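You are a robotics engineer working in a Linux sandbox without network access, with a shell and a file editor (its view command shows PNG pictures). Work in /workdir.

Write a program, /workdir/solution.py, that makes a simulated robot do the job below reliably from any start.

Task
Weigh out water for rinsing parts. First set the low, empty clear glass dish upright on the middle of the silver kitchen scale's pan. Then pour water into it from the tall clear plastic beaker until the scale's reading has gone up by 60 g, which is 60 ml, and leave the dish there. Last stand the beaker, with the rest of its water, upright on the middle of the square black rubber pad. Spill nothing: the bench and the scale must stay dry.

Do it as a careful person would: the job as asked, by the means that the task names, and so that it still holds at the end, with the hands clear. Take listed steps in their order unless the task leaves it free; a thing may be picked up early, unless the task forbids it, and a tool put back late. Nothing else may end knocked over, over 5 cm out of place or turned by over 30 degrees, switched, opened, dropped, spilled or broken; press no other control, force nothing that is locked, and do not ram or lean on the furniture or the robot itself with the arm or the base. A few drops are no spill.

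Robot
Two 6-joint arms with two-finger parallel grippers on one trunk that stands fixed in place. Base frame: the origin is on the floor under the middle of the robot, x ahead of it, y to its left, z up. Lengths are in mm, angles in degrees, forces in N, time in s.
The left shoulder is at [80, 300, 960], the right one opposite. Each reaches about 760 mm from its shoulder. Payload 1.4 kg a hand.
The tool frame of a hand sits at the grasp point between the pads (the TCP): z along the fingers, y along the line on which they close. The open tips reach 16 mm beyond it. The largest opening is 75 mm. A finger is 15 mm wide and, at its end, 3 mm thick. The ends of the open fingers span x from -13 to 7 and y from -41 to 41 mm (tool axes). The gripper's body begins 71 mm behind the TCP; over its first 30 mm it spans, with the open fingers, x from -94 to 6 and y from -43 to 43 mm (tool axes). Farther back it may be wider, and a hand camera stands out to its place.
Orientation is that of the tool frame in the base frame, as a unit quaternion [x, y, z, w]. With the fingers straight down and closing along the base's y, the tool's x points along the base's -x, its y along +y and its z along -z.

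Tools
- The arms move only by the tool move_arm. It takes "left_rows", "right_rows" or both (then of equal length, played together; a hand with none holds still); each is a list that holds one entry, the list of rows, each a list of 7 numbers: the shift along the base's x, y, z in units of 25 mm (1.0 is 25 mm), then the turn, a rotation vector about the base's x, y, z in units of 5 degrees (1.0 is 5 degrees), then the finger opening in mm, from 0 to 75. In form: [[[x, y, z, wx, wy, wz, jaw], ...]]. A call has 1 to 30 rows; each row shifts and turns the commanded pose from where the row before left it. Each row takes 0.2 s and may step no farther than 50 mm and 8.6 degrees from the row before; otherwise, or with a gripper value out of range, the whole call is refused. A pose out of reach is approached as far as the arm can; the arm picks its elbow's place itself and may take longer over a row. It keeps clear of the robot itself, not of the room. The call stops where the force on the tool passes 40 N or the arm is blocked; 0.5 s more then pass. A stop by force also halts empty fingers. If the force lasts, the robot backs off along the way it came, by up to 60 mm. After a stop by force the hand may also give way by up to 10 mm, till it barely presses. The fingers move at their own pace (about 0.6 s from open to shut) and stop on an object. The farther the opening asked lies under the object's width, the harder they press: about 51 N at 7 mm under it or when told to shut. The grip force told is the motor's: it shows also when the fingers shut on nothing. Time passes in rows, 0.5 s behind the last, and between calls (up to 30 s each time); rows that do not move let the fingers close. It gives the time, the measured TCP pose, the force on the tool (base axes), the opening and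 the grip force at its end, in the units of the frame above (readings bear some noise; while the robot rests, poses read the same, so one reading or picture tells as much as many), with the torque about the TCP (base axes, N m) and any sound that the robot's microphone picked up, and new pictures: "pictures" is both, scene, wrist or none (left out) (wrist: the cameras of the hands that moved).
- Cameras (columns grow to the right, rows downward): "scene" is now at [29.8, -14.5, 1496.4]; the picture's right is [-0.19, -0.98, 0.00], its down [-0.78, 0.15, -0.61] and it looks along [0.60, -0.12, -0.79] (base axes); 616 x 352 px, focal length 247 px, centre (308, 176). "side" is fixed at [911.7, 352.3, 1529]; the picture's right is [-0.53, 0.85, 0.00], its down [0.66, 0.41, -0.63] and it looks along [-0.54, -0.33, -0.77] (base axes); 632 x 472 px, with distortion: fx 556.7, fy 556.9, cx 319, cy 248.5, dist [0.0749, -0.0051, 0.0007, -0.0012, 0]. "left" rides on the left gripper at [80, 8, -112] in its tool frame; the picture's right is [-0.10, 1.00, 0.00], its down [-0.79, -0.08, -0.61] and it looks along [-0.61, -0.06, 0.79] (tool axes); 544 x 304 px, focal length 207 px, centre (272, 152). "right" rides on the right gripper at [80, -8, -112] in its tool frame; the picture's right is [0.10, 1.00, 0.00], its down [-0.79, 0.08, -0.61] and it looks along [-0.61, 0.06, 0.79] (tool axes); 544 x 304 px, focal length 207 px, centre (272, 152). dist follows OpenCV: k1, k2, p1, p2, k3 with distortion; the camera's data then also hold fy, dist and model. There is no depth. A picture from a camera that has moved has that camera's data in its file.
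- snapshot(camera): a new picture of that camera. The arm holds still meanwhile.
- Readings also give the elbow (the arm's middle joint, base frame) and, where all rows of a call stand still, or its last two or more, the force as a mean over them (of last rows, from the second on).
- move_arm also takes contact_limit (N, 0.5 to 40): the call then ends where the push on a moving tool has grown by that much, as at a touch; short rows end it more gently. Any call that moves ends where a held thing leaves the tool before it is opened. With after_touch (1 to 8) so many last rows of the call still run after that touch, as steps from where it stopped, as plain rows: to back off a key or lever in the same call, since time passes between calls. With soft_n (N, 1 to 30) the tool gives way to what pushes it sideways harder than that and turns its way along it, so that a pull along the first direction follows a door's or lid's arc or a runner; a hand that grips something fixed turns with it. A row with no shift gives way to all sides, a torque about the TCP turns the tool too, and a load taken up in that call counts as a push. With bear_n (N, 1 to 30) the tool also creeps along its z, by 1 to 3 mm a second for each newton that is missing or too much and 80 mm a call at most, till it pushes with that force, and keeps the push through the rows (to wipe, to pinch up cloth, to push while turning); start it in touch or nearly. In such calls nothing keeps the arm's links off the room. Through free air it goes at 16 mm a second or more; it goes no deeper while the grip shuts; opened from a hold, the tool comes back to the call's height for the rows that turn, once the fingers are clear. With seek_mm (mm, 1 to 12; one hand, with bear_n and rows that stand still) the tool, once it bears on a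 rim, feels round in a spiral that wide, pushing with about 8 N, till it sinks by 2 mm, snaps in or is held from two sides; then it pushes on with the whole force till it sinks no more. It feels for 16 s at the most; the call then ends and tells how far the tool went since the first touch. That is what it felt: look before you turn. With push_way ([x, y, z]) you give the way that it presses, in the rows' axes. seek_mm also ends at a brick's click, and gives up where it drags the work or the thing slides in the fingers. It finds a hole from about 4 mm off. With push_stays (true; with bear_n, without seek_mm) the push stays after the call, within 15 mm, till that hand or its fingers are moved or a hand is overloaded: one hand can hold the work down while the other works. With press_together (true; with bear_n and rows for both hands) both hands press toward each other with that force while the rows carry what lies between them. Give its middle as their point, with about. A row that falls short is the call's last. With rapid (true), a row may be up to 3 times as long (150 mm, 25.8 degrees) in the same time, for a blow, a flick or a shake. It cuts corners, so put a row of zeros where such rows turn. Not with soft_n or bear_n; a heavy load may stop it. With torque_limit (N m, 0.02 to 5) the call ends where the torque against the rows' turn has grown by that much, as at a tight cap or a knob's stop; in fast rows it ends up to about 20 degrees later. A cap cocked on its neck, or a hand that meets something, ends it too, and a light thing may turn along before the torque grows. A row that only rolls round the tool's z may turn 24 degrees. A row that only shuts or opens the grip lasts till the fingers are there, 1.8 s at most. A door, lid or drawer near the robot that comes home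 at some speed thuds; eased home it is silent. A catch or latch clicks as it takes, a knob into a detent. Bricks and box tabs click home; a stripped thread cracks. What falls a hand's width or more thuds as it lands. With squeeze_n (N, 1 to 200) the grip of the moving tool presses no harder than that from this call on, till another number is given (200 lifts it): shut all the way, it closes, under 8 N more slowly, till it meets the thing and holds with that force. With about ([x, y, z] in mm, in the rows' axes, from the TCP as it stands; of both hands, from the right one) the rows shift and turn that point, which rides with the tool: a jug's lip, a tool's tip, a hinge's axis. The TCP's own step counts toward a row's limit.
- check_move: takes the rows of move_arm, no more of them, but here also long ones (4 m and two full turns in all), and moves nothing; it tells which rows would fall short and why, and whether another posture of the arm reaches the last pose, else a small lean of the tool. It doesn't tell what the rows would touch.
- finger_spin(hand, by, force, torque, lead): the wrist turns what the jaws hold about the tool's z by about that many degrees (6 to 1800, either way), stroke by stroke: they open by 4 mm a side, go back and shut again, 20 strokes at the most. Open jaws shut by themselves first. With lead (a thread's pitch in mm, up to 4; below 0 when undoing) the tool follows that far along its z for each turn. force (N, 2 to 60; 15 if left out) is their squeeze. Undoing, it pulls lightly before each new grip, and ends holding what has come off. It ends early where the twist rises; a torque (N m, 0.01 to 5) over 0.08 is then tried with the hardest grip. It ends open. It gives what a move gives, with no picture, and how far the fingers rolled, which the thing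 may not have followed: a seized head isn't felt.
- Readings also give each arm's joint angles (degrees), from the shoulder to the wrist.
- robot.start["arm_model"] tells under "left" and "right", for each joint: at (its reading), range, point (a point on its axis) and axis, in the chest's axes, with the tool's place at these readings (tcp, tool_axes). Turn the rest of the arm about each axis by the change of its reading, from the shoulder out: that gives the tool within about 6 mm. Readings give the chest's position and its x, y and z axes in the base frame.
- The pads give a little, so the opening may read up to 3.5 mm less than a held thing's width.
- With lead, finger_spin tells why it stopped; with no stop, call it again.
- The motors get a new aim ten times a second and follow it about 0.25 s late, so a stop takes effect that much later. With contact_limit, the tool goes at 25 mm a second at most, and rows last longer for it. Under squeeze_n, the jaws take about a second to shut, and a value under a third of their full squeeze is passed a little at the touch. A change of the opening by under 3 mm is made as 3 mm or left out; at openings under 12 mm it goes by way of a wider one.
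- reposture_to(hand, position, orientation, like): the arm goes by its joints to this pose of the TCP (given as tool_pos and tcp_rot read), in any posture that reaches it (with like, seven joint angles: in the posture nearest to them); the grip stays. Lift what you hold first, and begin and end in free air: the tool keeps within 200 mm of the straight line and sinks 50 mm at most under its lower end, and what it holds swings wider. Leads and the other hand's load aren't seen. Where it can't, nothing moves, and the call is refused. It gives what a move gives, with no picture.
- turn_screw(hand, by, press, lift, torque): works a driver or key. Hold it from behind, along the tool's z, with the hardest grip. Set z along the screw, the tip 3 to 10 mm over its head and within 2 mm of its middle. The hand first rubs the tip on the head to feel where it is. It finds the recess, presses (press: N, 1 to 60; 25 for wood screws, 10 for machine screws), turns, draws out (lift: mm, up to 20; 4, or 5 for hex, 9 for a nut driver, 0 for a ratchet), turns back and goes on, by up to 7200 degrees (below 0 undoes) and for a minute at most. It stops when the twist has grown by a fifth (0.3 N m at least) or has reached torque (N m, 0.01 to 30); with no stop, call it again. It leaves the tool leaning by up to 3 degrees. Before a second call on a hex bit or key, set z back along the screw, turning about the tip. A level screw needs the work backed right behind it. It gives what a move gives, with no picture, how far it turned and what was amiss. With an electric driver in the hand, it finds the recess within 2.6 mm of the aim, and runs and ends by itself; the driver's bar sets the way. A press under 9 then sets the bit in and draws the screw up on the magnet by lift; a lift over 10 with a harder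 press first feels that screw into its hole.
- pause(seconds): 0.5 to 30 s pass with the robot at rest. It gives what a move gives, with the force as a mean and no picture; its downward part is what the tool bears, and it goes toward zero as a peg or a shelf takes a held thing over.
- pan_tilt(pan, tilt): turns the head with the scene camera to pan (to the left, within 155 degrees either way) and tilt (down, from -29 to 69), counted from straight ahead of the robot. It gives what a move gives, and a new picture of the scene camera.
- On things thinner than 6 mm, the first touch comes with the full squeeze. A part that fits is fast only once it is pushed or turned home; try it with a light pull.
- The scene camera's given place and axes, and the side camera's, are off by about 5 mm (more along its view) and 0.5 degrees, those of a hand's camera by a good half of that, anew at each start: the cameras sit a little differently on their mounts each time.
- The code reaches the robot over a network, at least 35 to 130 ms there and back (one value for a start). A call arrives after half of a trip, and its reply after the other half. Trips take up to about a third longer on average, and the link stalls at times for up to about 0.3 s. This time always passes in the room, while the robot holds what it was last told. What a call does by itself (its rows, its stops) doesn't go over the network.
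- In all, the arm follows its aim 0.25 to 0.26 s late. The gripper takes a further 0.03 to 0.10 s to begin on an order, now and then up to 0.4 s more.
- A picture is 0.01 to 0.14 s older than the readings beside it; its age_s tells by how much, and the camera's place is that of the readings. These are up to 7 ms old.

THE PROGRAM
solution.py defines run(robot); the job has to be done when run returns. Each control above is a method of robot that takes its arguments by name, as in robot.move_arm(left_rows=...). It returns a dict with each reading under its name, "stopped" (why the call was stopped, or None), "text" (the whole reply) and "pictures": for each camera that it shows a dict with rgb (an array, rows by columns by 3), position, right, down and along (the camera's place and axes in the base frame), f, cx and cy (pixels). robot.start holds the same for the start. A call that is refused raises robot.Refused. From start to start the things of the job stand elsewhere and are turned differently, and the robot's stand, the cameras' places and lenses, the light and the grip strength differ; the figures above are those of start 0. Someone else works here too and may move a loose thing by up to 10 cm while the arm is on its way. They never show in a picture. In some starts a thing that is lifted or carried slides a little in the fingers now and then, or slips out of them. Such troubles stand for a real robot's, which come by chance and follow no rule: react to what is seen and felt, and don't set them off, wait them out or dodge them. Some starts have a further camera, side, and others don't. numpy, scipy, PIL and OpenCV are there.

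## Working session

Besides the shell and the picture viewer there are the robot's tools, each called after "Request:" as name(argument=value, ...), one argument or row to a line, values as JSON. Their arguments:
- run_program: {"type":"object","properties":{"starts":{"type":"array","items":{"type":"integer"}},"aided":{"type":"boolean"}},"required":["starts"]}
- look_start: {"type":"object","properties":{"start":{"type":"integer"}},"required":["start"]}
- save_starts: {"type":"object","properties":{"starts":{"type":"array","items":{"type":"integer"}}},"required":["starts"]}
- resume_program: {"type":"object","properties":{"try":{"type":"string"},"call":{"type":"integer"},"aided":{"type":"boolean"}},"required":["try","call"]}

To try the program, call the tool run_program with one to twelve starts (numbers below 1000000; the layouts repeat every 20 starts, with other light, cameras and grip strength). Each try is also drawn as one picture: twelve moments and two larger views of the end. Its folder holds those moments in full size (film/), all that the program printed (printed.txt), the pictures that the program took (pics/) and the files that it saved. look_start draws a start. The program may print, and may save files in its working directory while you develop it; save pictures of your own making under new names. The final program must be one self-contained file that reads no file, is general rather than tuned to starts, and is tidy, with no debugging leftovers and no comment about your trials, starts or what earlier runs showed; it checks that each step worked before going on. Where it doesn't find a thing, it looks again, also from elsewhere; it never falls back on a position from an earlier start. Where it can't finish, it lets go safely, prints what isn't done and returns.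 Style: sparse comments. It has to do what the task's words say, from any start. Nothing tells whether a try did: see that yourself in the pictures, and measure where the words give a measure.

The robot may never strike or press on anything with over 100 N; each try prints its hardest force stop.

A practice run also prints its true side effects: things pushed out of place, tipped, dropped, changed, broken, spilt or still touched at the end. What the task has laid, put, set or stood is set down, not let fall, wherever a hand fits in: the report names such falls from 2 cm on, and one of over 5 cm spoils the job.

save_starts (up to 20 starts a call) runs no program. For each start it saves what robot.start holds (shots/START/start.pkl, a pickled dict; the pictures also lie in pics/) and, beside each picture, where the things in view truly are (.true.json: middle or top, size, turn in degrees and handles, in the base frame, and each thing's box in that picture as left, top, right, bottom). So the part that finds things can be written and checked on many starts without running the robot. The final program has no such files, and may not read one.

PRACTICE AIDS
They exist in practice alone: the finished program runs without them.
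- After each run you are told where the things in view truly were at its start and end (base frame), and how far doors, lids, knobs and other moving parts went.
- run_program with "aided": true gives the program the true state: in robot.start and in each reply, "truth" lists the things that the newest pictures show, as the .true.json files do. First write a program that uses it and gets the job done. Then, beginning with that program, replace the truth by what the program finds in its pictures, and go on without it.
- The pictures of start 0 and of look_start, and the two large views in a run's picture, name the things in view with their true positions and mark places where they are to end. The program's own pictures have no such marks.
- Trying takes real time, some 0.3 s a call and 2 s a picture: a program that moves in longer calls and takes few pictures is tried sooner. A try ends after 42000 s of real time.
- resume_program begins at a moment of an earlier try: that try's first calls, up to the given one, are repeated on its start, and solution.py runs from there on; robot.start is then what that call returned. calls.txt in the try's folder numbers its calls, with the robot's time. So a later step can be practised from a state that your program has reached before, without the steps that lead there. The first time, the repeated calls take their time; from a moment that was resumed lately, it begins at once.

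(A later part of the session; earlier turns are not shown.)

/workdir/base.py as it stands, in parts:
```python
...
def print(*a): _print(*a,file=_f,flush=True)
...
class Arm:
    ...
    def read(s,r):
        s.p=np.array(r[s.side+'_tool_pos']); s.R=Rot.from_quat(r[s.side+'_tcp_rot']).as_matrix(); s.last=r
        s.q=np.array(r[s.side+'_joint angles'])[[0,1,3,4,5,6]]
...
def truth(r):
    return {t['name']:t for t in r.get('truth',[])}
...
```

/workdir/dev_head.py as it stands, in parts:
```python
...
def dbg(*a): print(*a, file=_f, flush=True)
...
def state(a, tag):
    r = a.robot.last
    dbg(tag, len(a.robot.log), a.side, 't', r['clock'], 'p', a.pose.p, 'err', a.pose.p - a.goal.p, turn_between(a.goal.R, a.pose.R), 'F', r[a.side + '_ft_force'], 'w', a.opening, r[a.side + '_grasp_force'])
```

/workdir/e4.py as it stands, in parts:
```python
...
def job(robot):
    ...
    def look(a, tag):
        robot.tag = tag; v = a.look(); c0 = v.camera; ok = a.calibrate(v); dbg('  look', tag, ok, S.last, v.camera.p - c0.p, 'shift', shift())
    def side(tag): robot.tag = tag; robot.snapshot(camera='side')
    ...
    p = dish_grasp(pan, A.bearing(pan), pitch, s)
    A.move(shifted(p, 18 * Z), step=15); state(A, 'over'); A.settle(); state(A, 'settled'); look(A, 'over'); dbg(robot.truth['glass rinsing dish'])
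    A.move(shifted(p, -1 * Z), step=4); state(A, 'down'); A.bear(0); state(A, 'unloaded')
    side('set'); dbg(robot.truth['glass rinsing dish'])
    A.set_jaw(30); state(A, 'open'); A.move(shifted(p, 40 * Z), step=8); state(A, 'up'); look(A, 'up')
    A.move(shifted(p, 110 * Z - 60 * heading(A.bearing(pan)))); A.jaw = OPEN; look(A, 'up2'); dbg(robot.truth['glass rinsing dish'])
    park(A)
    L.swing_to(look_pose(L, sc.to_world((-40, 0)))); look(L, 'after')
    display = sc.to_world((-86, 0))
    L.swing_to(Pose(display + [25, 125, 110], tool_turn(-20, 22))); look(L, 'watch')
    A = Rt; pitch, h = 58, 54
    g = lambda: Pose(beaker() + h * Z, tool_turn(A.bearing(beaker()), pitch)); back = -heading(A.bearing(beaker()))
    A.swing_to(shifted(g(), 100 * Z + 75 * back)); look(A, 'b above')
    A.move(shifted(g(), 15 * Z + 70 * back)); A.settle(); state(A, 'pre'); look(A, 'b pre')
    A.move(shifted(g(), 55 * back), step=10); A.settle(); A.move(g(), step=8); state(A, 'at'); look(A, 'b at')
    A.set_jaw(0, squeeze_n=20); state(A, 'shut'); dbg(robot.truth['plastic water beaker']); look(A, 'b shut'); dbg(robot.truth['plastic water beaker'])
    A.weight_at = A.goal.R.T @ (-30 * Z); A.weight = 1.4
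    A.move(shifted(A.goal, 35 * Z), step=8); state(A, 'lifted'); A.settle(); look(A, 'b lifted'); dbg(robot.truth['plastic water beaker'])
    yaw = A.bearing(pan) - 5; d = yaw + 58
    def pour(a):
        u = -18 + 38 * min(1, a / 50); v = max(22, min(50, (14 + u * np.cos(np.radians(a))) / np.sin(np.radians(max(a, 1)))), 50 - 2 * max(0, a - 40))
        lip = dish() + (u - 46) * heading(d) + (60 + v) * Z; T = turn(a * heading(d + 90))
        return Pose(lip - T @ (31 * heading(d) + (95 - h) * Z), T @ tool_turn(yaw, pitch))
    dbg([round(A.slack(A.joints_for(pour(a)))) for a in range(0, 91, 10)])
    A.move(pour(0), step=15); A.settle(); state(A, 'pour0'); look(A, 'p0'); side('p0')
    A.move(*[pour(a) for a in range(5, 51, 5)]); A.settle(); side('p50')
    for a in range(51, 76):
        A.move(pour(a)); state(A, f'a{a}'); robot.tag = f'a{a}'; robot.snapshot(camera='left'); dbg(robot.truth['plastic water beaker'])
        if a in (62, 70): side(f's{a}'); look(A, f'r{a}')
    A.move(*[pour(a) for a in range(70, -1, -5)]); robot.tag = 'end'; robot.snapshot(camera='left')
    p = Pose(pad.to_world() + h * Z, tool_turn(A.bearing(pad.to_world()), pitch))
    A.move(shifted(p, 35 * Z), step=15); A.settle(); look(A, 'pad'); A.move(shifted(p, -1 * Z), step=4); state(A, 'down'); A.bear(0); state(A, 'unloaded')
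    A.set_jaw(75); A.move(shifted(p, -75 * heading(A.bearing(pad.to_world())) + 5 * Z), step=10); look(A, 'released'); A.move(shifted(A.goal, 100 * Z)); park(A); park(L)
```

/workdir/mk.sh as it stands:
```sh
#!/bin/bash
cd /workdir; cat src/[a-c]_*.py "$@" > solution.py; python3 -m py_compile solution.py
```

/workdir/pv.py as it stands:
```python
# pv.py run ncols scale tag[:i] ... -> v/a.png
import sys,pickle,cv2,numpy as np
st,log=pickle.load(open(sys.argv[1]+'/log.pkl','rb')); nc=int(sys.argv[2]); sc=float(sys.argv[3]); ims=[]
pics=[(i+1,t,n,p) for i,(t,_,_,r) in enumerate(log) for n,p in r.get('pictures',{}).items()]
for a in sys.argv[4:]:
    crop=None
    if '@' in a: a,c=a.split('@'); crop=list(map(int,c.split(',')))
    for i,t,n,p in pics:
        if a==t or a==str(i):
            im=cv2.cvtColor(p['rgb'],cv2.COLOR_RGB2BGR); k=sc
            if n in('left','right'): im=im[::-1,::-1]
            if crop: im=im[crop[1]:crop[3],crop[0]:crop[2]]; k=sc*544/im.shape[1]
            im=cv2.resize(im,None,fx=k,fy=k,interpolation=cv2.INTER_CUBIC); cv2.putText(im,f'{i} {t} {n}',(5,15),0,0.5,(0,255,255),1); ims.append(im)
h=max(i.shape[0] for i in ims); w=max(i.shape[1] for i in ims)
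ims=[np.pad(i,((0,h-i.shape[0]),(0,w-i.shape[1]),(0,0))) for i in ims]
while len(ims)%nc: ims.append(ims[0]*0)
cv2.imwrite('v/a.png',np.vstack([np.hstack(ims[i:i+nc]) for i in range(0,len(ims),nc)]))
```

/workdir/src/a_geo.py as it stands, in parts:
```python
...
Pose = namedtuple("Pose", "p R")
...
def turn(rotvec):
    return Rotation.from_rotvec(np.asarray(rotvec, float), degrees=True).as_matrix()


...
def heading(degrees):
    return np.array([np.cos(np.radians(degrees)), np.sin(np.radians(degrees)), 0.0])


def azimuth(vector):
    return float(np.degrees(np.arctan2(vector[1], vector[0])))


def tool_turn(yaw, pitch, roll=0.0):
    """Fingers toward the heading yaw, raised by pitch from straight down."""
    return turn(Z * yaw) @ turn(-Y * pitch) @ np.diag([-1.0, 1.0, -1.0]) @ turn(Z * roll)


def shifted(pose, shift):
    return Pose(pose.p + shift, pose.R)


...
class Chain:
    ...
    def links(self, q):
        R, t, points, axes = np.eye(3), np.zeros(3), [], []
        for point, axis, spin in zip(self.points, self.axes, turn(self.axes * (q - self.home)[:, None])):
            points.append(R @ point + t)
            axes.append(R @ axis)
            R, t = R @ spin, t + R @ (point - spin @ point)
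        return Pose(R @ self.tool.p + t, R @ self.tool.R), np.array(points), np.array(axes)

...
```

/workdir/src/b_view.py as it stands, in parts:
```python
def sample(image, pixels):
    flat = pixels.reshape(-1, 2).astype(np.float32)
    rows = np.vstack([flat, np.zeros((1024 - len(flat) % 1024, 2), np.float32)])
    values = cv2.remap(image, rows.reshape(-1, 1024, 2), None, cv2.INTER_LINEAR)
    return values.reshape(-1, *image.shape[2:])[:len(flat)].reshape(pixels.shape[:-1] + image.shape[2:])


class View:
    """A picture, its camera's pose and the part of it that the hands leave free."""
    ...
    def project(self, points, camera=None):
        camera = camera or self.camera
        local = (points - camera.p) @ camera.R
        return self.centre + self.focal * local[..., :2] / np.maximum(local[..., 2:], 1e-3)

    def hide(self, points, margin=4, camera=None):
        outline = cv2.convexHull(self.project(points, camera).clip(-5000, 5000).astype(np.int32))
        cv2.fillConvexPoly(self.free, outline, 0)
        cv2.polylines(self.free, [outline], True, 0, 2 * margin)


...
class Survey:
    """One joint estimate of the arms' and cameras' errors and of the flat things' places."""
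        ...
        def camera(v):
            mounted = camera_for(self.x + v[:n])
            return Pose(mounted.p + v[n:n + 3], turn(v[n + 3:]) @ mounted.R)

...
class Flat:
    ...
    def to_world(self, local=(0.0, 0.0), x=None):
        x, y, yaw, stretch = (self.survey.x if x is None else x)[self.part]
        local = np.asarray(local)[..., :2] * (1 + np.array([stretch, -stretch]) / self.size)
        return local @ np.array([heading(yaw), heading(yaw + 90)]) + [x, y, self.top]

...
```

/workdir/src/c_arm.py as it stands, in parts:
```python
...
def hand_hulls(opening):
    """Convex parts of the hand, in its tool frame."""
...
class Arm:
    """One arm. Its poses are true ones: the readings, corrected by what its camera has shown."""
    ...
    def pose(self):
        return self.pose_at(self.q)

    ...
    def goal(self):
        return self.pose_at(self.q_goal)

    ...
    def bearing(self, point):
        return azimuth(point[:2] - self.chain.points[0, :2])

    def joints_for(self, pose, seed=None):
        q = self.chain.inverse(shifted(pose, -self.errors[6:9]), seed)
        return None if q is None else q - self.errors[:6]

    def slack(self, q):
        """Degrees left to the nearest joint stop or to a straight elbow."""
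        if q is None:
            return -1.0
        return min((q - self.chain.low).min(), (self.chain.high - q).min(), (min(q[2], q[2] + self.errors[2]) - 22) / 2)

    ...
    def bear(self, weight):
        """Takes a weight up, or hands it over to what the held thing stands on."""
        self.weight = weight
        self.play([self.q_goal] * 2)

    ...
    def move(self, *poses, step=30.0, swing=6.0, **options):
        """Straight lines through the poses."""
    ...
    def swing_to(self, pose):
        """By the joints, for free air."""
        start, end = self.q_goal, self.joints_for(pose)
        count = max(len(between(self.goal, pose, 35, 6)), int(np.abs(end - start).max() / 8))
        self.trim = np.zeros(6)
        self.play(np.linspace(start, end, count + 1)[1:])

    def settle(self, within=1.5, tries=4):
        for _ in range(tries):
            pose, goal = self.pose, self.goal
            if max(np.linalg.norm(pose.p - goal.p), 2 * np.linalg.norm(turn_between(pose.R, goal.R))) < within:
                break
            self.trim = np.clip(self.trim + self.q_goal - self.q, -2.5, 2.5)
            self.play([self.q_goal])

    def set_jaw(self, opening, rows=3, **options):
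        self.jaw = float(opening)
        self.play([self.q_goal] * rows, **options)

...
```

```bash
cd /workdir; tail -n 32 runs/006_start18/dbg.txt | cut -c1-200; python3 pv.py runs/006_start18 2 1 watch "b pre" "b shut" p0
```

```text
lifted 31 left t 39.8 p [626.6  18.7 847.4] err [ 1.   1.1 -2.4] [-0.4  0.3  0. ] F [-1.3, 0.2, -4.2] w 5.9 25.6
  look lifted True (60, np.int64(60), 3) [-0.8 -0.6 -1.2] shift [5.8 2.4 0. ]
{'name': 'glass rinsing dish', 'centre': [597.0, -21.0, 826.0], 'size': [92.0, 92.0, 60.0], 'yaw': -91.0, 'tilt': 3, 'foot_top_z': [793.0, 859.0]}
over 34 left t 43.0 p [607.9 173.8 847.5] err [ 0.5  0.2 -0.5] [-0.1  0.   0. ] F [6.1, -2.7, -3.1] w 5.9 25.7
settled 34 left t 43.0 p [607.9 173.8 847.5] err [ 0.5  0.2 -0.5] [-0.1  0.   0. ] F [6.1, -2.7, -3.1] w 5.9 25.7
  look over True (36, np.int64(50), 0) [-0.9  0.4  0.2] shift [5.6 2.7 0. ]
{'name': 'glass rinsing dish', 'centre': [588.0, 130.0, 828.0], 'size': [92.0, 92.0, 60.0], 'yaw': -78.0, 'tilt': 3, 'foot_top_z': [795.0, 861.0]}
down 36 left t 44.8 p [608.3 173.8 831.8] err [0.9 0.2 2.8] [-0.1 -0.2 -0.2] F [-0.5, -0.6, 0.7] w 5.9 26.0
unloaded 37 left t 45.8 p [607.1 175.4 828. ] err [-0.3  1.8 -1. ] [ 0.2  0.2 -0. ] F [-1.6, 0.3, 2.2] w 5.9 25.8
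{'name': 'glass rinsing dish', 'centre': [588.0, 130.0, 810.0], 'size': [92.0, 92.0, 60.0], 'yaw': -78.0, 'tilt': 2, 'foot_top_z': [777.0, 842.0]}
open 39 left t 47.3 p [607.3 175.9 827.9] err [-0.1  2.3 -1.1] [0.3 0.1 0.1] F [-1.3, -0.7, 1.5] w 29.7 0.0
up 40 left t 49.1 p [608.6 175.4 868.3] err [ 1.2  1.8 -1.7] [ 0.2 -0.   0.1] F [-0.4, -0.9, -2.6] w 29.7 0.1
  look up True (40, np.int64(44), 1) [-0.4 -0.4  0.6] shift [5.5 2.8 0. ]
  look up2 True (26, np.int64(28), 2) [ 1.2 -1.   1.5] shift [6.  2.4 0. ]
{'name': 'glass rinsing dish', 'centre': [589.0, 130.0, 808.0], 'size': [92.0, 92.0, 60.0], 'yaw': -77.0, 'tilt': 0, 'foot_top_z': [778.0, 838.0]}
  look after True (194, np.int64(204), 3) [0.1 0.1 1.1] shift [6.3 2.6 0. ]
  look watch True (142, np.int64(155), 2) [0.1 1.2 0.8] shift [6.8 2.4 0. ]
  look b above True (111, np.int64(148), 2) [1.1 0.2 2. ] shift [7.7 3.3 0. ]
pre 55 right t 64.5 p [ 402.1 -224.5  832. ] err [0.9 1.9 2.5] [ 0.2 -0.4  0.4] F [0.9, -0.1, -3.8] w 74.9 0.0
  look b pre True (161, np.int64(218), 4) [-1.3 -1.6 -0. ] shift [7.7 3.7 0. ]
at 62 right t 71.3 p [ 470.2 -211.9  813.7] err [ 0.5 -0.6 -0.8] [-0.3 -0.1  0.1] F [-4.9, -1.1, 3.8] w 74.9 0.2
  look b at True (118, np.int64(152), 1) [-0.3  0.1  0.1] shift [7.7 3.8 0. ]
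shut 64 right t 73.8 p [ 470.2 -210.7  813. ] err [ 0.6  0.5 -1.6] [-0.3  0.2  0.3] F [-1.6, 0.1, 0.9] w 60.5 17.9
{'name': 'plastic water beaker', 'centre': [462.0, -216.0, 808.0], 'size': [64.0, 62.0, 95.0], 'yaw': -166.0, 'tilt': 0, 'foot_top_z': [760.0, 855.0]}
  look b shut True (117, np.int64(151), 2) [-0.4 -0.6  0. ] shift [7.8 4.  0. ]
{'name': 'plastic water beaker', 'centre': [462.0, -216.0, 808.0], 'size': [64.0, 62.0, 95.0], 'yaw': -166.0, 'tilt': 0, 'foot_top_z': [760.0, 855.0]}
lifted 66 right t 75.6 p [ 471.  -210.7  851.6] err [1.6 0.4 1.9] [-0.2 -0.3  0.2] F [0.7, 0.2, -4.8] w 60.5 18.3
  look b lifted True (116, np.int64(132), 0) [-0.6 -0.4  0.1] shift [7.8 4.  0. ]
{'name': 'plastic water beaker', 'centre': [462.0, -215.0, 845.0], 'size': [64.0, 62.0, 95.0], 'yaw': -166.0, 'tilt': 1, 'foot_top_z': [797.0, 893.0]}
[26, 22, 16, 7, -1, -1, -1, -1, -1, -1]
pour0 76 right t 87.3 p [600.2  40.6 847.6] err [0.1 1.6 0.6] [ 0.2 -0.3  0.2] F [1.5, 1.4, -0.4] w 60.5 18.2
  look p0 False (22, np.int64(65), 6) [0. 0. 0.] shift [7.8 4.  0. ]
```

View /workdir/v/a.png

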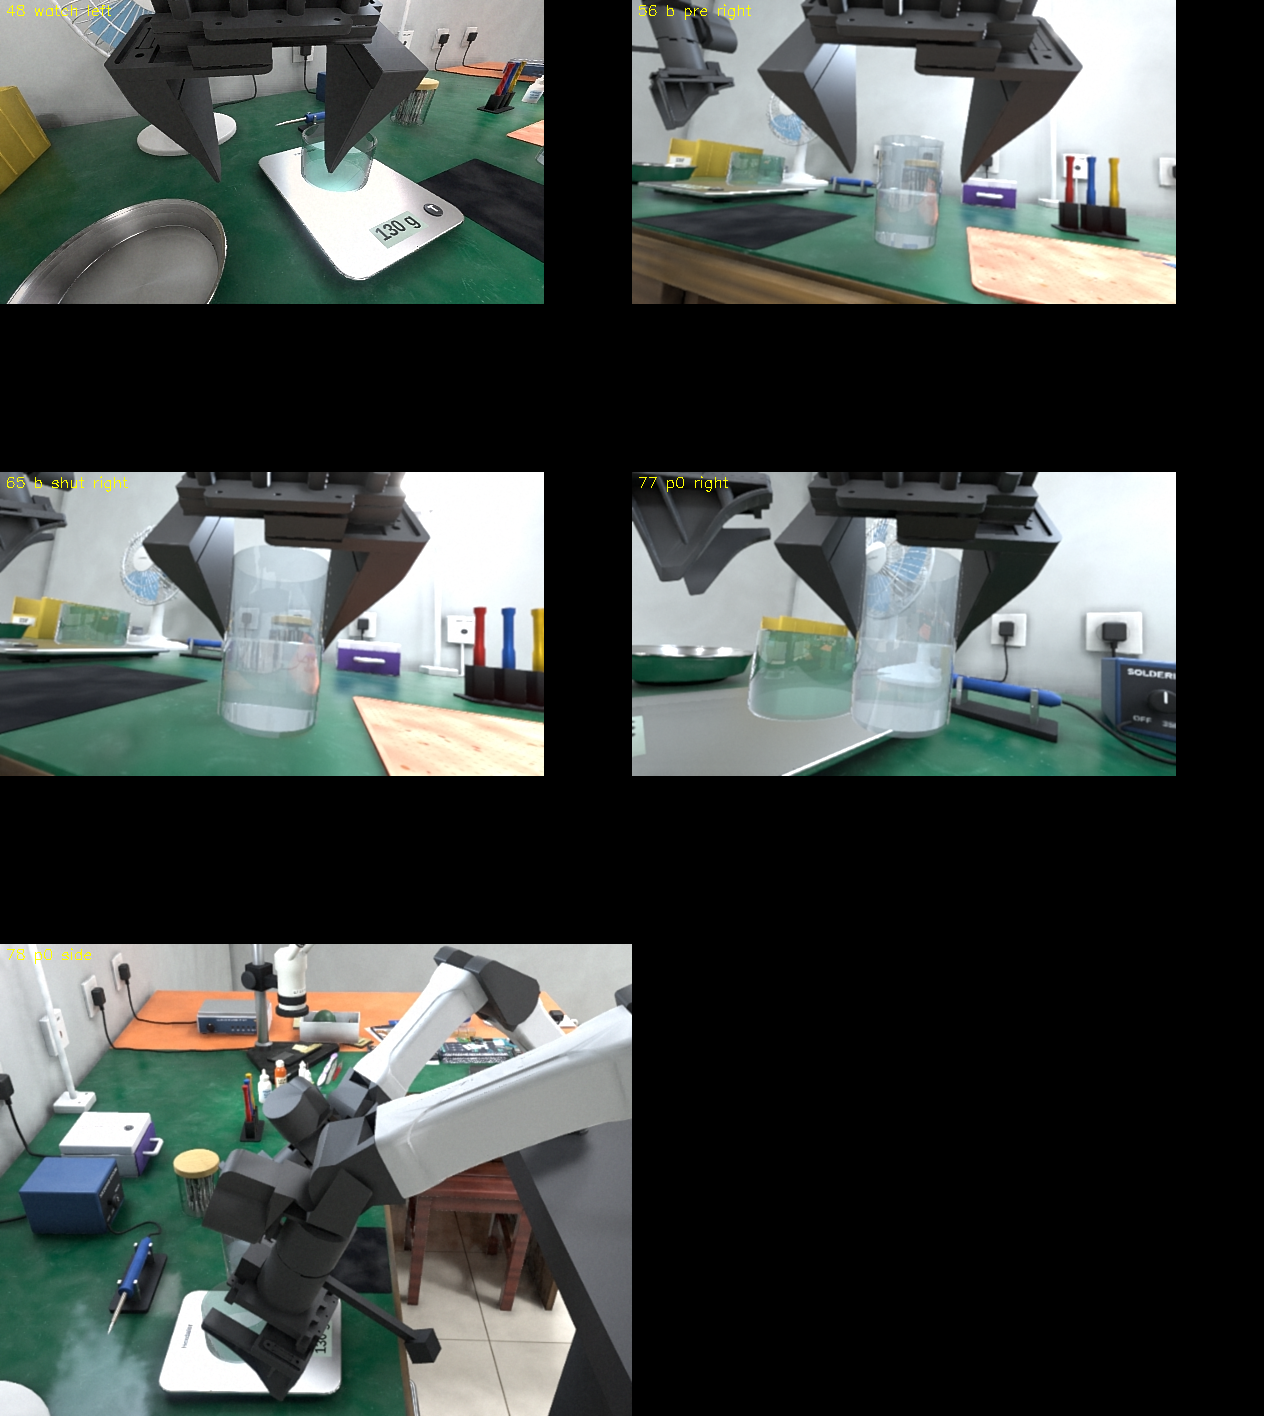

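```bash
cd /workdir; cat > t8.py <<'E'
from load import *
st,log=pickle.load(open('runs/005_start18/log.pkl','rb')); rb=types.SimpleNamespace(start=st); S=Survey(); A={s:Arm(rb,s,S) for s in('left','right')}
def pour(dish,yaw,d,pitch,a,h=54):
    u = -18 + 38 * min(1, a / 50); v = max(22, min(50, (14 + u * np.cos(np.radians(a))) / np.sin(np.radians(max(a, 1)))), 50 - 2 * max(0, a - 40))
    lip = dish + (u - 46) * heading(d) + (60 + v) * Z; T = turn(a * heading(d + 90))
    return Pose(lip - T @ (31 * heading(d) + (95 - h) * Z), T @ tool_turn(yaw, pitch))
for s,sg in (('right',1),('left',-1)):
  a=A[s]
  for pan in [(588,130),(638,80),(638,130),(638,180),(688,130)] if s=='right' else [(588,130),(638,130),(688,130)]:
    dish=np.array([*pan,778.]); b=a.bearing(dish); print(s,pan,'D',np.linalg.norm(dish[:2]-[80,300*a.outward]).round())
    for pitch in (60,):
      for g in (60,75,90,105,120):
        row=[]
        for dy in range(-60,61,15):
            row.append(min(a.slack(a.joints_for(pour(dish,b+dy,b+dy+sg*g,pitch,al))) for al in (0,50,65,82)))
        print('  pitch',pitch,'g',g,np.round(row).astype(int))
E
python3 t8.py
```

```text
right (588, 130) D 666.0
  pitch 60 g 60 [-1 -1 -1 -1 -1 -1 -1 -1 -1]
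  pitch 60 g 75 [-1 -1 -1 -1 12 11 -1 -1 -1]
  pitch 60 g 90 [-1 -1 -1 14 16 -1 -1 -1 -1]
  pitch 60 g 105 [-1 -1  7 16  6 -1 -1 -1 -1]
  pitch 60 g 120 [-1 -1 -1  5 -1 -1 -1 -1 -1]
right (638, 80) D 675.0
  pitch 60 g 60 [-1 -1 -1 -1 -1 -1 -1 -1 -1]
  pitch 60 g 75 [-1 -1 -1 -1  6  6 -1 -1 -1]
  pitch 60 g 90 [-1 -1 -1 10 12 -1 -1 -1 -1]
  pitch 60 g 105 [-1 -1 -1 12 -1 -1 -1 -1 -1]
  pitch 60 g 120 [-1 -1 -1 -1 -1 -1 -1 -1 -1]
right (638, 130) D 704.0
  pitch 60 g 60 [-1 -1 -1 -1 -1 -1 -1 -1 -1]
  pitch 60 g 75 [-1 -1 -1 -1 -1 -1 -1 -1 -1]
  pitch 60 g 90 [-1 -1 -1 -1 -1 -1 -1 -1 -1]
  pitch 60 g 105 [-1 -1 -1 -1 -1 -1 -1 -1 -1]
  pitch 60 g 120 [-1 -1 -1 -1 -1 -1 -1 -1 -1]
right (638, 180) D 736.0
  pitch 60 g 60 [-1 -1 -1 -1 -1 -1 -1 -1 -1]
  pitch 60 g 75 [-1 -1 -1 -1 -1 -1 -1 -1 -1]
  pitch 60 g 90 [-1 -1 -1 -1 -1 -1 -1 -1 -1]
  pitch 60 g 105 [-1 -1 -1 -1 -1 -1 -1 -1 -1]
  pitch 60 g 120 [-1 -1 -1 -1 -1 -1 -1 -1 -1]
right (688, 130) D 745.0
  pitch 60 g 60 [-1 -1 -1 -1 -1 -1 -1 -1 -1]
  pitch 60 g 75 [-1 -1 -1 -3 -1 -1 -1 -1 -1]
  pitch 60 g 90 [-1 -1 -1 -1 -1 -1 -1 -1 -1]
  pitch 60 g 105 [-1 -1 -1 -1 -1 -1 -1 -1 -1]
  pitch 60 g 120 [-1 -1 -1 -1 -1 -1 -1 -1 -1]
left (588, 130) D 536.0
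  pitch 60 g 60 [-1 22 34 35 28 11 -1 -1 -1]
  pitch 60 g 75 [-1 17 30 39 38 24 15 -1 -1]
  pitch 60 g 90 [-1 13 18 18 21 27 16  2 -1]
  pitch 60 g 105 [ -1   3   1   0  -1   0  -1  -8 -11]
  pitch 60 g 120 [-16 -13 -13 -13 -14 -15 -17 -22 -31]
left (638, 130) D 583.0
  pitch 60 g 60 [-1  6 26 26 16 -1 -1 -1 -1]
  pitch 60 g 75 [-1 -1 20 31 32 24 -1 -1 -1]
  pitch 60 g 90 [-1 -1 15 26 30 33 17  3 -1]
  pitch 60 g 105 [-1 -1  9  9  9 10 10  5 -1]
  pitch 60 g 120 [-1 -1 -1 -3 -4 -5 -6 -8 -5]
left (688, 130) D 631.0
  pitch 60 g 60 [-1 -1 13 14 -1 -1 -1 -1 -1]
  pitch 60 g 75 [-1 -1 -1 21 21  9 -1 -1 -1]
  pitch 60 g 90 [-1 -1 -1 14 24 23 15 -1 -1]
  pitch 60 g 105 [-1 -1 -1  4 18 21 18  1 -1]
  pitch 60 g 120 [-1 -1 -1 -1  8  8  9 -1 -1]
```

```bash
cd /workdir; cat > t9.py <<'E'
from load import *
from scipy.spatial import cKDTree
st,log=pickle.load(open('runs/005_start18/log.pkl','rb')); rb=types.SimpleNamespace(start=st); S=Survey(); L,R=[Arm(rb,s,S) for s in('left','right')]
def pour(dish,yaw,d,pitch,a,h):
    u = -18 + 38 * min(1, a / 50); v = max(22, min(50, (14 + u * np.cos(np.radians(a))) / np.sin(np.radians(max(a, 1)))), 50 - 2 * max(0, a - 40))
    lip = dish + (u - 46) * heading(d) + (60 + v) * Z; T = turn(a * heading(d + 90))
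    return Pose(lip - T @ (31 * heading(d) + (95 - h) * Z), T @ tool_turn(yaw, pitch))
def pts(op):
    o=[a+(b-a)*t for h in hand_hulls(op) for a,b in itertools.combinations(h,2) for t in np.linspace(0,1,4)]
    o+=[np.array([87,0,-121])+np.array(c)*13 for c in itertools.product((-1,1),repeat=3)]
    return np.array(o)
def body(arm,pose,op):
    q=arm.joints_for(pose); _,p,_=arm.chain.links(q)
    return pose.p+pts(op)@pose.R.T, np.vstack([np.linspace(p[i],p[i+1],6) for i in (2,3,4)])
res={}
for pan in [(588,80),(638,130),(638,180),(688,130)]:
    dish=np.array([*pan,778.]); b=L.bearing(dish); disp=dish-104*X
    for pitch,h in ((58,54),(66,63)):
        print(pan,pitch,[round(min(L.slack(L.joints_for(pour(dish,b+dy,b+dy-60,pitch,a,h))) for a in (0,50,65,85))) for dy in range(-40,21,10)])
    B=[body(L,pour(dish,b-15,b-75,66,a,63),62) for a in (0,25,50,65,80)]
    H=cKDTree(np.vstack([x[0] for x in B])); C=cKDTree(np.vstack([x[1] for x in B])); HP=cKDTree(np.vstack([x[0] for x in B[2:]]))
    print(' hand extent',(H.data-dish).min(0),(H.data-dish).max(0))
    for az,el,dist,pitch,dyaw,oy in itertools.product((-160,-140,-120,-100),(40,55),(150,180),(20,35),(-30,-15,0,15),(0,)):
        cam=disp+dist*(np.cos(np.radians(el))*heading(az)+np.sin(np.radians(el))*Z)
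        Rr=tool_turn(R.bearing(cam)+dyaw,pitch); pose=Pose(cam-Rr@R.mount.p,Rr); key=(az,el,dist,pitch,dyaw)
        sl=R.slack(R.joints_for(pose))
        if sl<3: res.setdefault(key,[]).append(None); continue
        v=View(st['pictures']['right'])
        for hull in hand_hulls(75): v.hide(hull,camera=R.mount)
        v.camera=Pose(cam,Rr@R.mount.R); cs=disp+np.array([[a,b2,0] for a in(-18,18) for b2 in(-38,38)]); px=v.project(cs)
        if sample(v.free,px).min()<1: res.setdefault(key,[]).append(None); continue
        J=np.array([v.project(disp+X)-v.project(disp),v.project(disp+Y)-v.project(disp)]); sv=np.linalg.svd(J)[1]
        h,c=body(R,pose,75); cl=min(H.query(h)[0].min(),H.query(c)[0].min()-45,C.query(h)[0].min()-45,C.query(c)[0].min()-90)
        low=h[:,2].min()-778; dd=(np.maximum(np.linalg.norm(h[:,:2]-dish[:2],axis=1)-46,h[:,2]-838)).min()
        los=HP.query(np.linspace(cam,disp,12))[0].min()
        res.setdefault(key,[]).append((sv[1],sl,cl,low,dd,los))
out=[(k,np.min(v,0)) for k,v in res.items() if all(x is not None for x in v)]
for k,v in sorted(out,key=lambda kv:-min(kv[1][2],60)-30*kv[1][0])[:25]: print(k,v.round(2).tolist())
E
python3 t9.py
```

```text
(588, 80) 58 [22, 30, 33, 28, 21, 5, -1]
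(588, 80) 66 [26, 34, 36, 33, 27, 18, -1]
 hand extent [-131.7  -56.2   30.6] [ 45.7 204.  241.4]
(638, 130) 58 [13, 24, 27, 22, 12, -1, -1]
(638, 130) 66 [19, 29, 31, 27, 20, 7, -1]
 hand extent [-145.   -64.9   30.6] [ 33.7 191.  241.4]
(638, 180) 58 [17, 27, 30, 24, 16, -1, -2]
(638, 180) 66 [22, 31, 33, 29, 23, 12, -1]
 hand extent [-156.9  -71.    30.6] [ 27.2 179.8 241.4]
(688, 130) 58 [-1, 11, 15, 4, -1, -1, -1]
(688, 130) 66 [-1, 18, 20, 14, -1, -1, -1]
 hand extent [-147.4  -66.6   30.6] [ 31.3 188.2 241.4]
```

```bash
cd /workdir; python3 - <<'E'
s=open('t9.py').read()
s=s[:s.index('res={}')]+'''
cases=[]
for pan in [(688,130),(638,180),(588,80),(588,180)]:
    dish=np.array([*pan,778.]); b=L.bearing(dish)
    B=[body(L,pour(dish,b-20,b-80,66,a,63),62) for a in (0,25,50,65,80)]
    cases.append((dish,cKDTree(np.vstack([x[0] for x in B])),cKDTree(np.vstack([x[1] for x in B])),cKDTree(np.vstack([x[0] for x in B[2:]]))))
v=View(st['pictures']['right'])
for hull in hand_hulls(0): v.hide(hull,camera=R.mount)
P0=pts(0)
def ev(k):
    az,el,dist,dyaw,pitch,roll=k; o=[]
    for dish,H,C,HP in cases:
        disp=dish-104*X; cam=disp+dist*(np.cos(np.radians(el))*heading(az)+np.sin(np.radians(el))*Z)
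        Rr=tool_turn(R.bearing(disp)+dyaw,pitch,roll); pose=Pose(cam-Rr@R.mount.p,Rr)
        v.camera=Pose(cam,Rr@R.mount.R); cs=disp+np.array([[a,b2,0] for a in(-28,0,28) for b2 in(-50,0,50)]); px=v.project(cs)
        if sample(v.free,px).min()<1: return None
        q=R.joints_for(pose); sl=R.slack(q)
        if sl<6: return None
        J=np.array([v.project(disp+X)-v.project(disp),v.project(disp+Y)-v.project(disp)]); sv=np.linalg.svd(J)[1]
        _,p,_=R.chain.links(q); h=pose.p+P0@Rr.T; c=np.vstack([np.linspace(p[i],p[i+1],6) for i in (2,3,4)])
        cl=min(H.query(h)[0].min(),H.query(c)[0].min()-45,C.query(h)[0].min()-45,C.query(c)[0].min()-90)
        low=h[:,2].min()-778; dd=(np.maximum(np.linalg.norm(h[:,:2]-dish[:2],axis=1)-46,h[:,2]-838)).min()
        los=min(HP.query(np.linspace(cam,disp+e*Y,12))[0].min() for e in(-30,30))
        o.append((sv[1],sv[0],sl,cl,low,dd,los))
    return np.min(o,0)
def sc(o): return -9 if o is None else o[0]-0.03*(max(0,50-o[3])+max(0,35-o[4])+max(0,50-o[5])+max(0,25-o[6]))
rng=np.random.default_rng(0); lo=np.array([-180,30,120,-60,10,-110]); hi=np.array([-70,70,240,40,80,110]); pop=[]
for _ in range(9000):
    k=rng.uniform(lo,hi); o=ev(k)
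    if o is not None: pop.append((sc(o),k,o))
pop.sort(key=lambda t:-t[0]); print(len(pop))
for s,k,o in pop[:8]:
    for _ in range(250):
        k2=k+rng.normal(size=6)*[5,3,8,5,4,8]; o2=ev(k2)
        if sc(o2)>s: s,k,o=sc(o2),k2,o2
    print(round(s,2),k.round(),o.round(2).tolist())
'''
open('t10.py','w').write(s)
E
time python3 t10.py
```

```text
88
0.89 [-100.   43.  190.   27.   78. -102.] [0.89, 1.4, 9.1, 58.35, 35.31, 97.88, 58.96]
0.96 [-106.   48.  181.   21.   76. -105.] [1.04, 1.49, 7.86, 55.67, 32.26, 94.24, 54.99]
0.86 [-91.  41. 183.  32.  83. -96.] [0.97, 1.5, 10.44, 46.38, 45.72, 89.81, 53.84]
0.64 [-126.   32.  193.  -17.   79.  -89.] [0.65, 1.16, 22.42, 49.82, 43.14, 66.66, 93.38]
0.96 [-107.   50.  191.   17.   73. -107.] [0.98, 1.33, 7.09, 49.51, 38.54, 86.87, 52.15]
0.68 [-78.  46. 140.  34.  71. -89.] [1.37, 1.77, 16.08, 26.95, 37.36, 65.87, 38.42]
0.45 [-80.  53. 133.  15.  67. -95.] [1.61, 1.78, 18.33, 16.9, 29.38, 53.93, 25.45]
0.46 [-147.   53.  179.  -28.   72. -107.] [1.13, 1.41, 10.08, 27.69, 35.42, 55.85, 74.7]
real	0m7.765s
user	0m7.882s
sys	0m0.068s
```

```bash
cd /workdir; python3 - <<'E'
s=open('t9.py').read()
s=s[:s.index('res={}')]+'''
v=View(st['pictures']['left'])
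for hull in hand_hulls(62): v.hide(hull,camera=L.mount)
for pan in [(638,130),(588,80),(688,130),(638,180)]:
  dish=np.array([*pan,778.]); b=L.bearing(dish); disp=dish-104*X; print(pan,round(b))
  for g in (-60,60,75) if pan==(638,130) else (60,):
    for dy in range(-30,41,10):
        o=[];sl=min(L.slack(L.joints_for(pour(dish,b+dy,b+dy+g,66,a,63))) for a in (0,50,65,85))
        if sl<3: continue
        for a in (45,60,80):
            p=pour(dish,b+dy,b+dy+g,66,a,63); v.camera=Pose(p.p+p.R@L.mount.p,p.R@L.mount.R)
            cs=disp+np.array([[a,b2,0] for a in(-16,0,16) for b2 in(-34,0,34)]); ok=sample(v.free,v.project(cs)).mean()
            J=np.array([v.project(disp+X)-v.project(disp),v.project(disp+Y)-v.project(disp)]); sv=np.linalg.svd(J)[1]; c=v.camera.p-disp
            o.append('%.1f px%s sv%.1f az%d el%d'%(ok,v.project(disp).round().astype(int),sv[1],azimuth(c)%360,np.degrees(np.arctan2(c[2],np.hypot(*c[:2])))))
        print('  g',g,'dy',dy,'sl',round(sl),' | '.join(o))
'''
open('t11.py','w').write(s)
E
python3 t11.py
```

```text
(638, 130) -16
  g -60 dy -30 sl 29 0.5 px[  3 174] sv0.9 az77 el37 | 0.7 px[ 25 222] sv1.0 az78 el43 | 0.8 px[ 48 275] sv1.2 az79 el52
  g -60 dy -20 sl 31 0.4 px[-11 158] sv1.1 az87 el40 | 0.6 px[ 10 206] sv1.2 az87 el46 | 0.6 px[ 32 258] sv1.3 az88 el56
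  g -60 dy -10 sl 27 0.3 px[-20 137] sv1.3 az97 el43 | 0.4 px[  0 185] sv1.4 az97 el50 | 0.7 px[ 22 235] sv1.5 az98 el61
  g -60 dy 0 sl 20 0.3 px[-19 112] sv1.5 az109 el47 | 0.4 px[ -1 158] sv1.5 az109 el54 | 0.7 px[ 19 207] sv1.6 az112 el65
  g -60 dy 10 sl 7 0.4 px[-7 84] sv1.7 az123 el51 | 0.6 px[  8 129] sv1.7 az124 el58 | 0.7 px[ 24 177] sv1.6 az129 el70
  g 60 dy -10 sl 7 0.2 px[430 -28] sv2.1 az161 el56 | 0.6 px[444  11] sv2.0 az153 el61 | 0.9 px[461  58] sv1.7 az135 el68
  g 60 dy 0 sl 20 0.2 px[476 -22] sv2.2 az184 el57 | 0.4 px[483  23] sv2.1 az177 el63 | 0.8 px[493  74] sv1.8 az160 el71
  g 60 dy 10 sl 27 0.1 px[521  -7] sv2.2 az206 el55 | 0.3 px[521  43] sv2.1 az202 el62 | 0.7 px[523  98] sv1.9 az189 el71
  g 60 dy 20 sl 31 0.1 px[561  16] sv2.1 az226 el52 | 0.3 px[554  71] sv2.0 az223 el59 | 0.4 px[548 128] sv1.9 az216 el69
  g 60 dy 30 sl 29 0.2 px[589  45] sv1.9 az242 el48 | 0.2 px[576 102] sv1.9 az240 el55 | 0.3 px[564 162] sv1.9 az236 el65
  g 60 dy 40 sl 19 0.1 px[602  75] sv1.6 az255 el44 | 0.2 px[586 134] sv1.7 az254 el50 | 0.3 px[569 195] sv1.7 az252 el60
  g 75 dy -30 sl 9 0.0 px[421 -55] sv2.5 az132 el49 | 0.3 px[450 -14] sv2.3 az128 el52 | 0.4 px[489  40] sv2.0 az120 el57
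  g 75 dy -20 sl 23 0.0 px[477 -61] sv2.9 az153 el53 | 0.2 px[500  -9] sv2.7 az148 el56 | 0.4 px[532  55] sv2.4 az139 el61
  g 75 dy -10 sl 30 0.0 px[546 -57] sv3.2 az177 el54 | 0.2 px[559   8] sv2.9 az173 el58 | 0.3 px[579  81] sv2.6 az163 el64
  g 75 dy 0 sl 34 0.0 px[623 -39] sv3.3 az201 el53 | 0.1 px[621  39] sv3.1 az198 el57 | 0.1 px[624 121] sv2.8 az191 el65
  g 75 dy 10 sl 36 0.0 px[695  -6] sv3.2 az222 el50 | 0.1 px[675  83] sv3.0 az220 el54 | 0.0 px[659 170] sv2.8 az216 el62
  g 75 dy 20 sl 31 0.0 px[746  39] sv2.9 az240 el45 | 0.0 px[710 133] sv2.7 az238 el49 | 0.0 px[678 223] sv2.7 az236 el58
  g 75 dy 30 sl 24 0.0 px[767  85] sv2.5 az254 el41 | 0.0 px[721 180] sv2.4 az253 el45 | 0.0 px[676 270] sv2.4 az251 el53
  g 75 dy 40 sl 13 0.0 px[759 125] sv2.0 az265 el37 | 0.0 px[708 218] sv2.0 az264 el40 | 0.0 px[657 306] sv2.1 az263 el48
(588, 80) -23
  g 60 dy -10 sl 18 0.3 px[404 -28] sv2.0 az148 el55 | 0.6 px[420   7] sv1.8 az139 el59 | 1.0 px[442  52] sv1.6 az123 el65
  g 60 dy 0 sl 27 0.2 px[447 -27] sv2.2 az170 el57 | 0.4 px[458  14] sv2.0 az162 el62 | 0.8 px[473  64] sv1.8 az144 el69
  g 60 dy 10 sl 33 0.1 px[493 -17] sv2.2 az193 el57 | 0.4 px[498  29] sv2.1 az186 el63 | 0.7 px[505  83] sv1.9 az170 el71
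  g 60 dy 20 sl 36 0.1 px[537   1] sv2.1 az214 el54 | 0.4 px[535  53] sv2.1 az210 el61 | 0.7 px[534 109] sv1.9 az200 el71
  g 60 dy 30 sl 34 0.1 px[573  27] sv2.0 az232 el51 | 0.3 px[564  82] sv2.0 az230 el57 | 0.4 px[555 141] sv1.9 az224 el68
  g 60 dy 40 sl 26 0.2 px[595  56] sv1.8 az247 el46 | 0.2 px[581 114] sv1.8 az246 el53 | 0.3 px[567 174] sv1.8 az243 el63
(688, 130) -15
  g 60 dy 10 sl 14 0.1 px[527  -5] sv2.2 az209 el55 | 0.3 px[526  46] sv2.1 az205 el62 | 0.7 px[527 102] sv1.9 az192 el71
  g 60 dy 20 sl 20 0.1 px[565  20] sv2.0 az228 el52 | 0.3 px[557  74] sv2.0 az225 el58 | 0.4 px[551 132] sv1.9 az219 el68
  g 60 dy 30 sl 18 0.2 px[591  49] sv1.8 az244 el47 | 0.2 px[578 106] sv1.8 az242 el54 | 0.3 px[565 166] sv1.8 az238 el64
(638, 180) -12
  g 60 dy -10 sl 12 0.2 px[451 -26] sv2.2 az172 el57 | 0.4 px[462  15] sv2.0 az164 el62 | 0.8 px[476  65] sv1.8 az146 el69
  g 60 dy 0 sl 23 0.1 px[497 -16] sv2.2 az195 el56 | 0.4 px[501  31] sv2.1 az189 el63 | 0.7 px[508  85] sv1.9 az173 el71
  g 60 dy 10 sl 29 0.1 px[541   3] sv2.1 az216 el54 | 0.4 px[538  55] sv2.1 az212 el61 | 0.7 px[536 112] sv1.9 az202 el70
  g 60 dy 20 sl 33 0.2 px[576  29] sv2.0 az234 el50 | 0.3 px[566  85] sv2.0 az232 el57 | 0.4 px[557 144] sv1.9 az226 el67
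  g 60 dy 30 sl 31 0.2 px[597  59] sv1.8 az248 el46 | 0.2 px[582 117] sv1.8 az247 el52 | 0.3 px[568 177] sv1.8 az244 el63
  g 60 dy 40 sl 22 0.1 px[603  88] sv1.5 az260 el42 | 0.3 px[586 148] sv1.6 az260 el48 | 0.3 px[568 209] sv1.7 az258 el58
```

```bash
cd /workdir; python3 - <<'E'
s=open('e4.py').read()
a=s.index("    display = sc.to_world((-86, 0))")
s=s[:a]+'''    display = sc.to_world((-86, 0))
    A = L; pitch, h = 66, 63
    g = lambda: Pose(beaker() + h * Z, tool_turn(A.bearing(beaker()), pitch)); back = -heading(A.bearing(beaker()))
    A.swing_to(shifted(g(), 100 * Z + 75 * back)); look(A, 'b above')
    A.move(shifted(g(), 15 * Z + 70 * back)); A.settle(); state(A, 'pre'); look(A, 'b pre')
    A.move(shifted(g(), 55 * back), step=10); A.settle(); A.move(g(), step=8); state(A, 'at')
    A.set_jaw(0, squeeze_n=20); state(A, 'shut'); look(A, 'b shut'); dbg(robot.truth['plastic water beaker'])
    A.weight_at = A.goal.R.T @ (-38 * Z); A.weight = 1.3
    A.move(shifted(A.goal, 35 * Z), step=8); state(A, 'lifted'); A.settle(); look(A, 'b lifted'); dbg(robot.truth['plastic water beaker'])
    yaw = A.bearing(pan) - 20; d = yaw - 60
    def pour(a):
        u = -18 + 38 * min(1, a / 50); v = max(22, min(50, (14 + u * np.cos(np.radians(a))) / np.sin(np.radians(max(a, 1)))), 50 - 2 * max(0, a - 40))
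        lip = dish() + (u - 46) * heading(d) + (60 + v) * Z; T = turn(a * heading(d + 90))
        return Pose(lip - T @ (31 * heading(d) + (95 - h) * Z), T @ tool_turn(yaw, pitch))
    dbg([round(A.slack(A.joints_for(pour(a)))) for a in range(0, 91, 10)])
    via = [Pose(pan + [-115, y, h + 17], tool_turn(A.bearing(pan + [-115, y, 0]), pitch)) for y in (-60, 60)]
    A.move(*via, pour(0), step=15); A.settle(); state(A, 'pour0'); look(A, 'p0')
    az, el, dist, dyaw, wp, roll = -105, 46, 185, 22, 76, -102
    cam = display + dist * (np.cos(np.radians(el)) * heading(az) + np.sin(np.radians(el)) * Z); Rr = tool_turn(Rt.bearing(display) + dyaw, wp, roll)
    watch = Pose(cam - Rr @ Rt.mount.p, Rr); Rt.jaw = 4.
    Rt.swing_to(shifted(watch, [-40, -40, 60])); Rt.move(watch); state(Rt, 'watch'); look(Rt, 'watch'); side('p0')
    A.move(*[pour(a) for a in range(5, 51, 5)]); A.settle(); side('p50')
    for a in range(51, 77):
        A.move(pour(a)); state(A, f'a{a}'); robot.tag = f'a{a}'; robot.snapshot(camera='right'); t = robot.truth['plastic water beaker']; dbg(t['centre'], t['tilt'])
        if a in (62, 70): side(f's{a}'); look(A, f'r{a}')
    A.move(*[pour(a) for a in range(70, -1, -5)]); robot.tag = 'end'; robot.snapshot(camera='right')
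    Rt.move(shifted(watch, [-40, -40, 60])); park(Rt)
    p = Pose(pad.to_world() + h * Z, tool_turn(A.bearing(pad.to_world()), pitch)); A.weight = 0.6
    A.move(*via[::-1], shifted(p, 35 * Z), step=15); A.settle(); look(A, 'pad'); A.move(shifted(p, -1 * Z), step=4); state(A, 'down'); A.bear(0); state(A, 'unloaded')
    A.set_jaw(75); A.move(shifted(p, -75 * heading(A.bearing(pad.to_world())) + 5 * Z), step=10); look(A, 'released'); A.move(shifted(A.goal, 100 * Z)); park(A)
'''
open('e5.py','w').write(s)
E
./mk.sh dev_head.py e5.py
```

```text
(no output)
```

Request:
run_program(
  starts=[18],
  aided=true,
)

```text
start 18: the program ran to its end; ended at 149 s after 146 calls; force stops 0; side effects: none; picture: runs/007_start18/film.png
truly, at the start (base frame, mm): glass rinsing dish middle [598.0, -22.0, 790.0], turned -90.0 degrees; kitchen scale pan top [588.0, 130.0, 778.0], turned -90.0 degrees; plastic water beaker middle [462.0, -215.0, 808.0], turned -165.0 degrees; black rubber pad middle [460.0, -50.0, 760.0], turned 180.0 degrees; kitchen scale tare button middle [484.0, 75.0, 779.0], slid to -0.0 (shut 0.0, open 2.0); salmon soldering mat middle [475.0, -398.0, 761.0], turned 180.0 degrees; kitchen scale middle [570.0, 130.0, 769.0], turned -90.0 degrees; black memory chip middle [452.0, -454.0, 763.0], turned -149.0 degrees; square processor chip middle [430.0, -475.0, 763.0], turned -172.0 degrees
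truly, at the end (base frame, mm): glass rinsing dish middle [586.0, 131.0, 808.0], turned -77.0 degrees; kitchen scale pan top [588.0, 130.0, 778.0], turned -90.0 degrees; plastic water beaker middle [460.0, -51.0, 809.0], turned -154.0 degrees; black rubber pad middle [460.0, -50.0, 760.0], turned 180.0 degrees; square processor chip middle [430.0, -475.0, 763.0], turned -172.0 degrees; salmon soldering mat middle [475.0, -398.0, 761.0], turned 180.0 degrees; blue repaired board middle [500.0, -460.0, 764.0], turned -168.0 degrees; steel parts dish middle [540.0, 370.0, 781.0], turned 180.0 degrees; yellow oil bottle cap middle [534.0, -618.0, 828.0], turned 180.0 degrees; red precision screwdriver middle [647.0, -425.0, 819.0], turned 180.0 degrees; blue precision screwdriver middle [647.0, -453.0, 819.0], turned 180.0 degrees; yellow precision screwdriver middle [647.0, -481.0, 819.0], turned 180.0 degrees; masking tape middle [520.0, 600.0, 772.0], turned 180.0 degrees; yellow oil bottle middle [534.0, -618.0, 786.0], turned 180.0 degrees; black driver stand middle [645.0, -450.0, 781.0], turned 180.0 degrees; amber flux bottle cap middle [549.0, -668.0, 820.0], turned 180.0 degrees
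truly, parts that move: kitchen scale tare button slides from 0 (shut) to 2 (open) mm: -0 at the start, -0 to -0 on the way, -0 at the end; top bench drawer slides from 0 (shut) to 340 (open) mm: 0 at the start, 0 to 0 on the way, 0 at the end; soldering heat knob turns from 0 (shut) to 90 (open) degrees: 0 at the start, 0 to 0 on the way, 0 at the end; desk fan speed dial turns from 0 (shut) to 120 (open) degrees: 0 at the start, 0 to 0 on the way, 0 at the end; shallow bench drawer slides from 0 (shut) to 340 (open) mm: 0 at the start, 0 to 0 on the way, 0 at the end; desk fan vanes turns from 0 (shut) to 180 (open) degrees: -0 at the start, -0 to -0 on the way, -0 at the end; middle bench drawer slides from 0 (shut) to 340 (open) mm: 0 at the start, 0 to 0 on the way, 0 at the end
```

```bash
cd /workdir; grep -A75 '^pour0' runs/007_start18/dbg.txt | cut -c1-150 | awk 'NR<6 || NR%6<2 || NR>58'; python3 pv.py runs/007_start18 2 1 a51 a64 a76 end "s70@150,230,450,398" r70
```

```text
pour0 66 left t 82.8 p [605.4 228.2 857. ] err [ 0.8 -0.   1. ] [ 0.  -0.1 -0.2] F [-1.1, -1.1, -1.2] w 62.6 18.3
  look p0 True (90, np.int64(129), 4) [-1.1 -1.6  1.6] shift [5.9 3.3 0. ]
watch 69 right t 89.9 p [428.4 132.1 858.5] err [ 1.  -0.6 -0.6] [-0.   0.1 -0.3] F [-3.4, -3.7, 4.4] w 4.5 0.1
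  look watch True (32, np.int64(32), 1) [-2.  -0.7  0.3] shift [5.9 3.7 0. ]
a51 77 left t 96.2 p [602.8 204.  878.2] err [ 1.8 -0.4  2.1] [ 0.  -0.3 -0. ] F [-3.1, 1.5, -2.0] w 62.6 18.6
[600.0, 212.0, 870.0] 50
a52 79 left t 97.2 p [603.8 203.8 880.1] err [ 2.7 -0.6  4. ] [-0.3 -0.6 -0.1] F [-4.0, 2.3, -0.4] w 62.6 18.1
[601.0, 213.0, 874.0] 53
a55 85 left t 99.8 p [603.5 203.1 880.9] err [ 2.5 -0.9  4.7] [-0.3 -0.6 -0. ] F [-6.4, 4.1, -1.5] w 62.6 18.6
[601.0, 212.0, 873.0] 56
a58 91 left t 102.6 p [604.4 202.6 882. ] err [ 3.5 -1.1  5.6] [-0.2 -1.   0.1] F [-7.4, 2.7, 0.1] w 62.6 18.0
[602.0, 212.0, 875.0] 59
a61 97 left t 105.4 p [603.4 202.1 880. ] err [ 2.6 -1.   3.3] [-0.4 -0.7  0.3] F [-4.5, 1.6, -0.2] w 62.6 18.7
a63 103 left t 107.6 p [604.8 201.5 882.8] err [ 3.8 -0.9  5.8] [-0.3 -0.8  0. ] F [0.2, 0.7, 0.1] w 62.6 17.8
[602.0, 211.0, 877.0] 62
a66 109 left t 110.3 p [603.7 201.2 882.9] err [ 2.8 -0.4  5.4] [-0.2 -0.7  0. ] F [-4.2, 1.9, -0.5] w 62.6 17.9
[601.0, 212.0, 878.0] 65
a69 115 left t 113.3 p [605.5 199.9 885.2] err [ 4.7 -0.9  7.1] [-0.2 -1.2  0.1] F [0.2, 1.2, 0.5] w 62.6 17.8
[603.0, 211.0, 881.0] 68
[602.0, 210.0, 883.0] 70
a72 123 left t 116.4 p [604.8 199.2 888.5] err [ 4.2 -0.6  8.9] [-0.4 -1.3 -0. ] F [-3.4, 2.1, 0.3] w 62.6 17.9
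[603.0, 210.0, 887.0] 73
a75 129 left t 119.1 p [605.6 198.1 891.2] err [ 5.1 -0.7  9.5] [-0.3 -1.5  0.3] F [-5.1, 2.6, -0.3] w 62.6 17.7
  look pad True (136, np.int64(139), 2) [ 0.2  1.1 -0.1] shift [5.9 3.6 0. ]
down 140 left t 140.2 p [464.2 -47.2 823.1] err [-1.4 -0.2  0.1] [-0.1  0.2 -0.1] F [-0.9, 0.6, 1.3] w 62.6 18.3
unloaded 141 left t 141.1 p [463.8 -46.4 821.6] err [-1.8  0.6 -1.4] [ 0.   0.3 -0. ] F [-0.3, 2.1, 2.5] w 62.6 17.7
  look released True (198, np.int64(223), 1) [0.8 0.7 0.3] shift [5.7 3.6 0. ]
```

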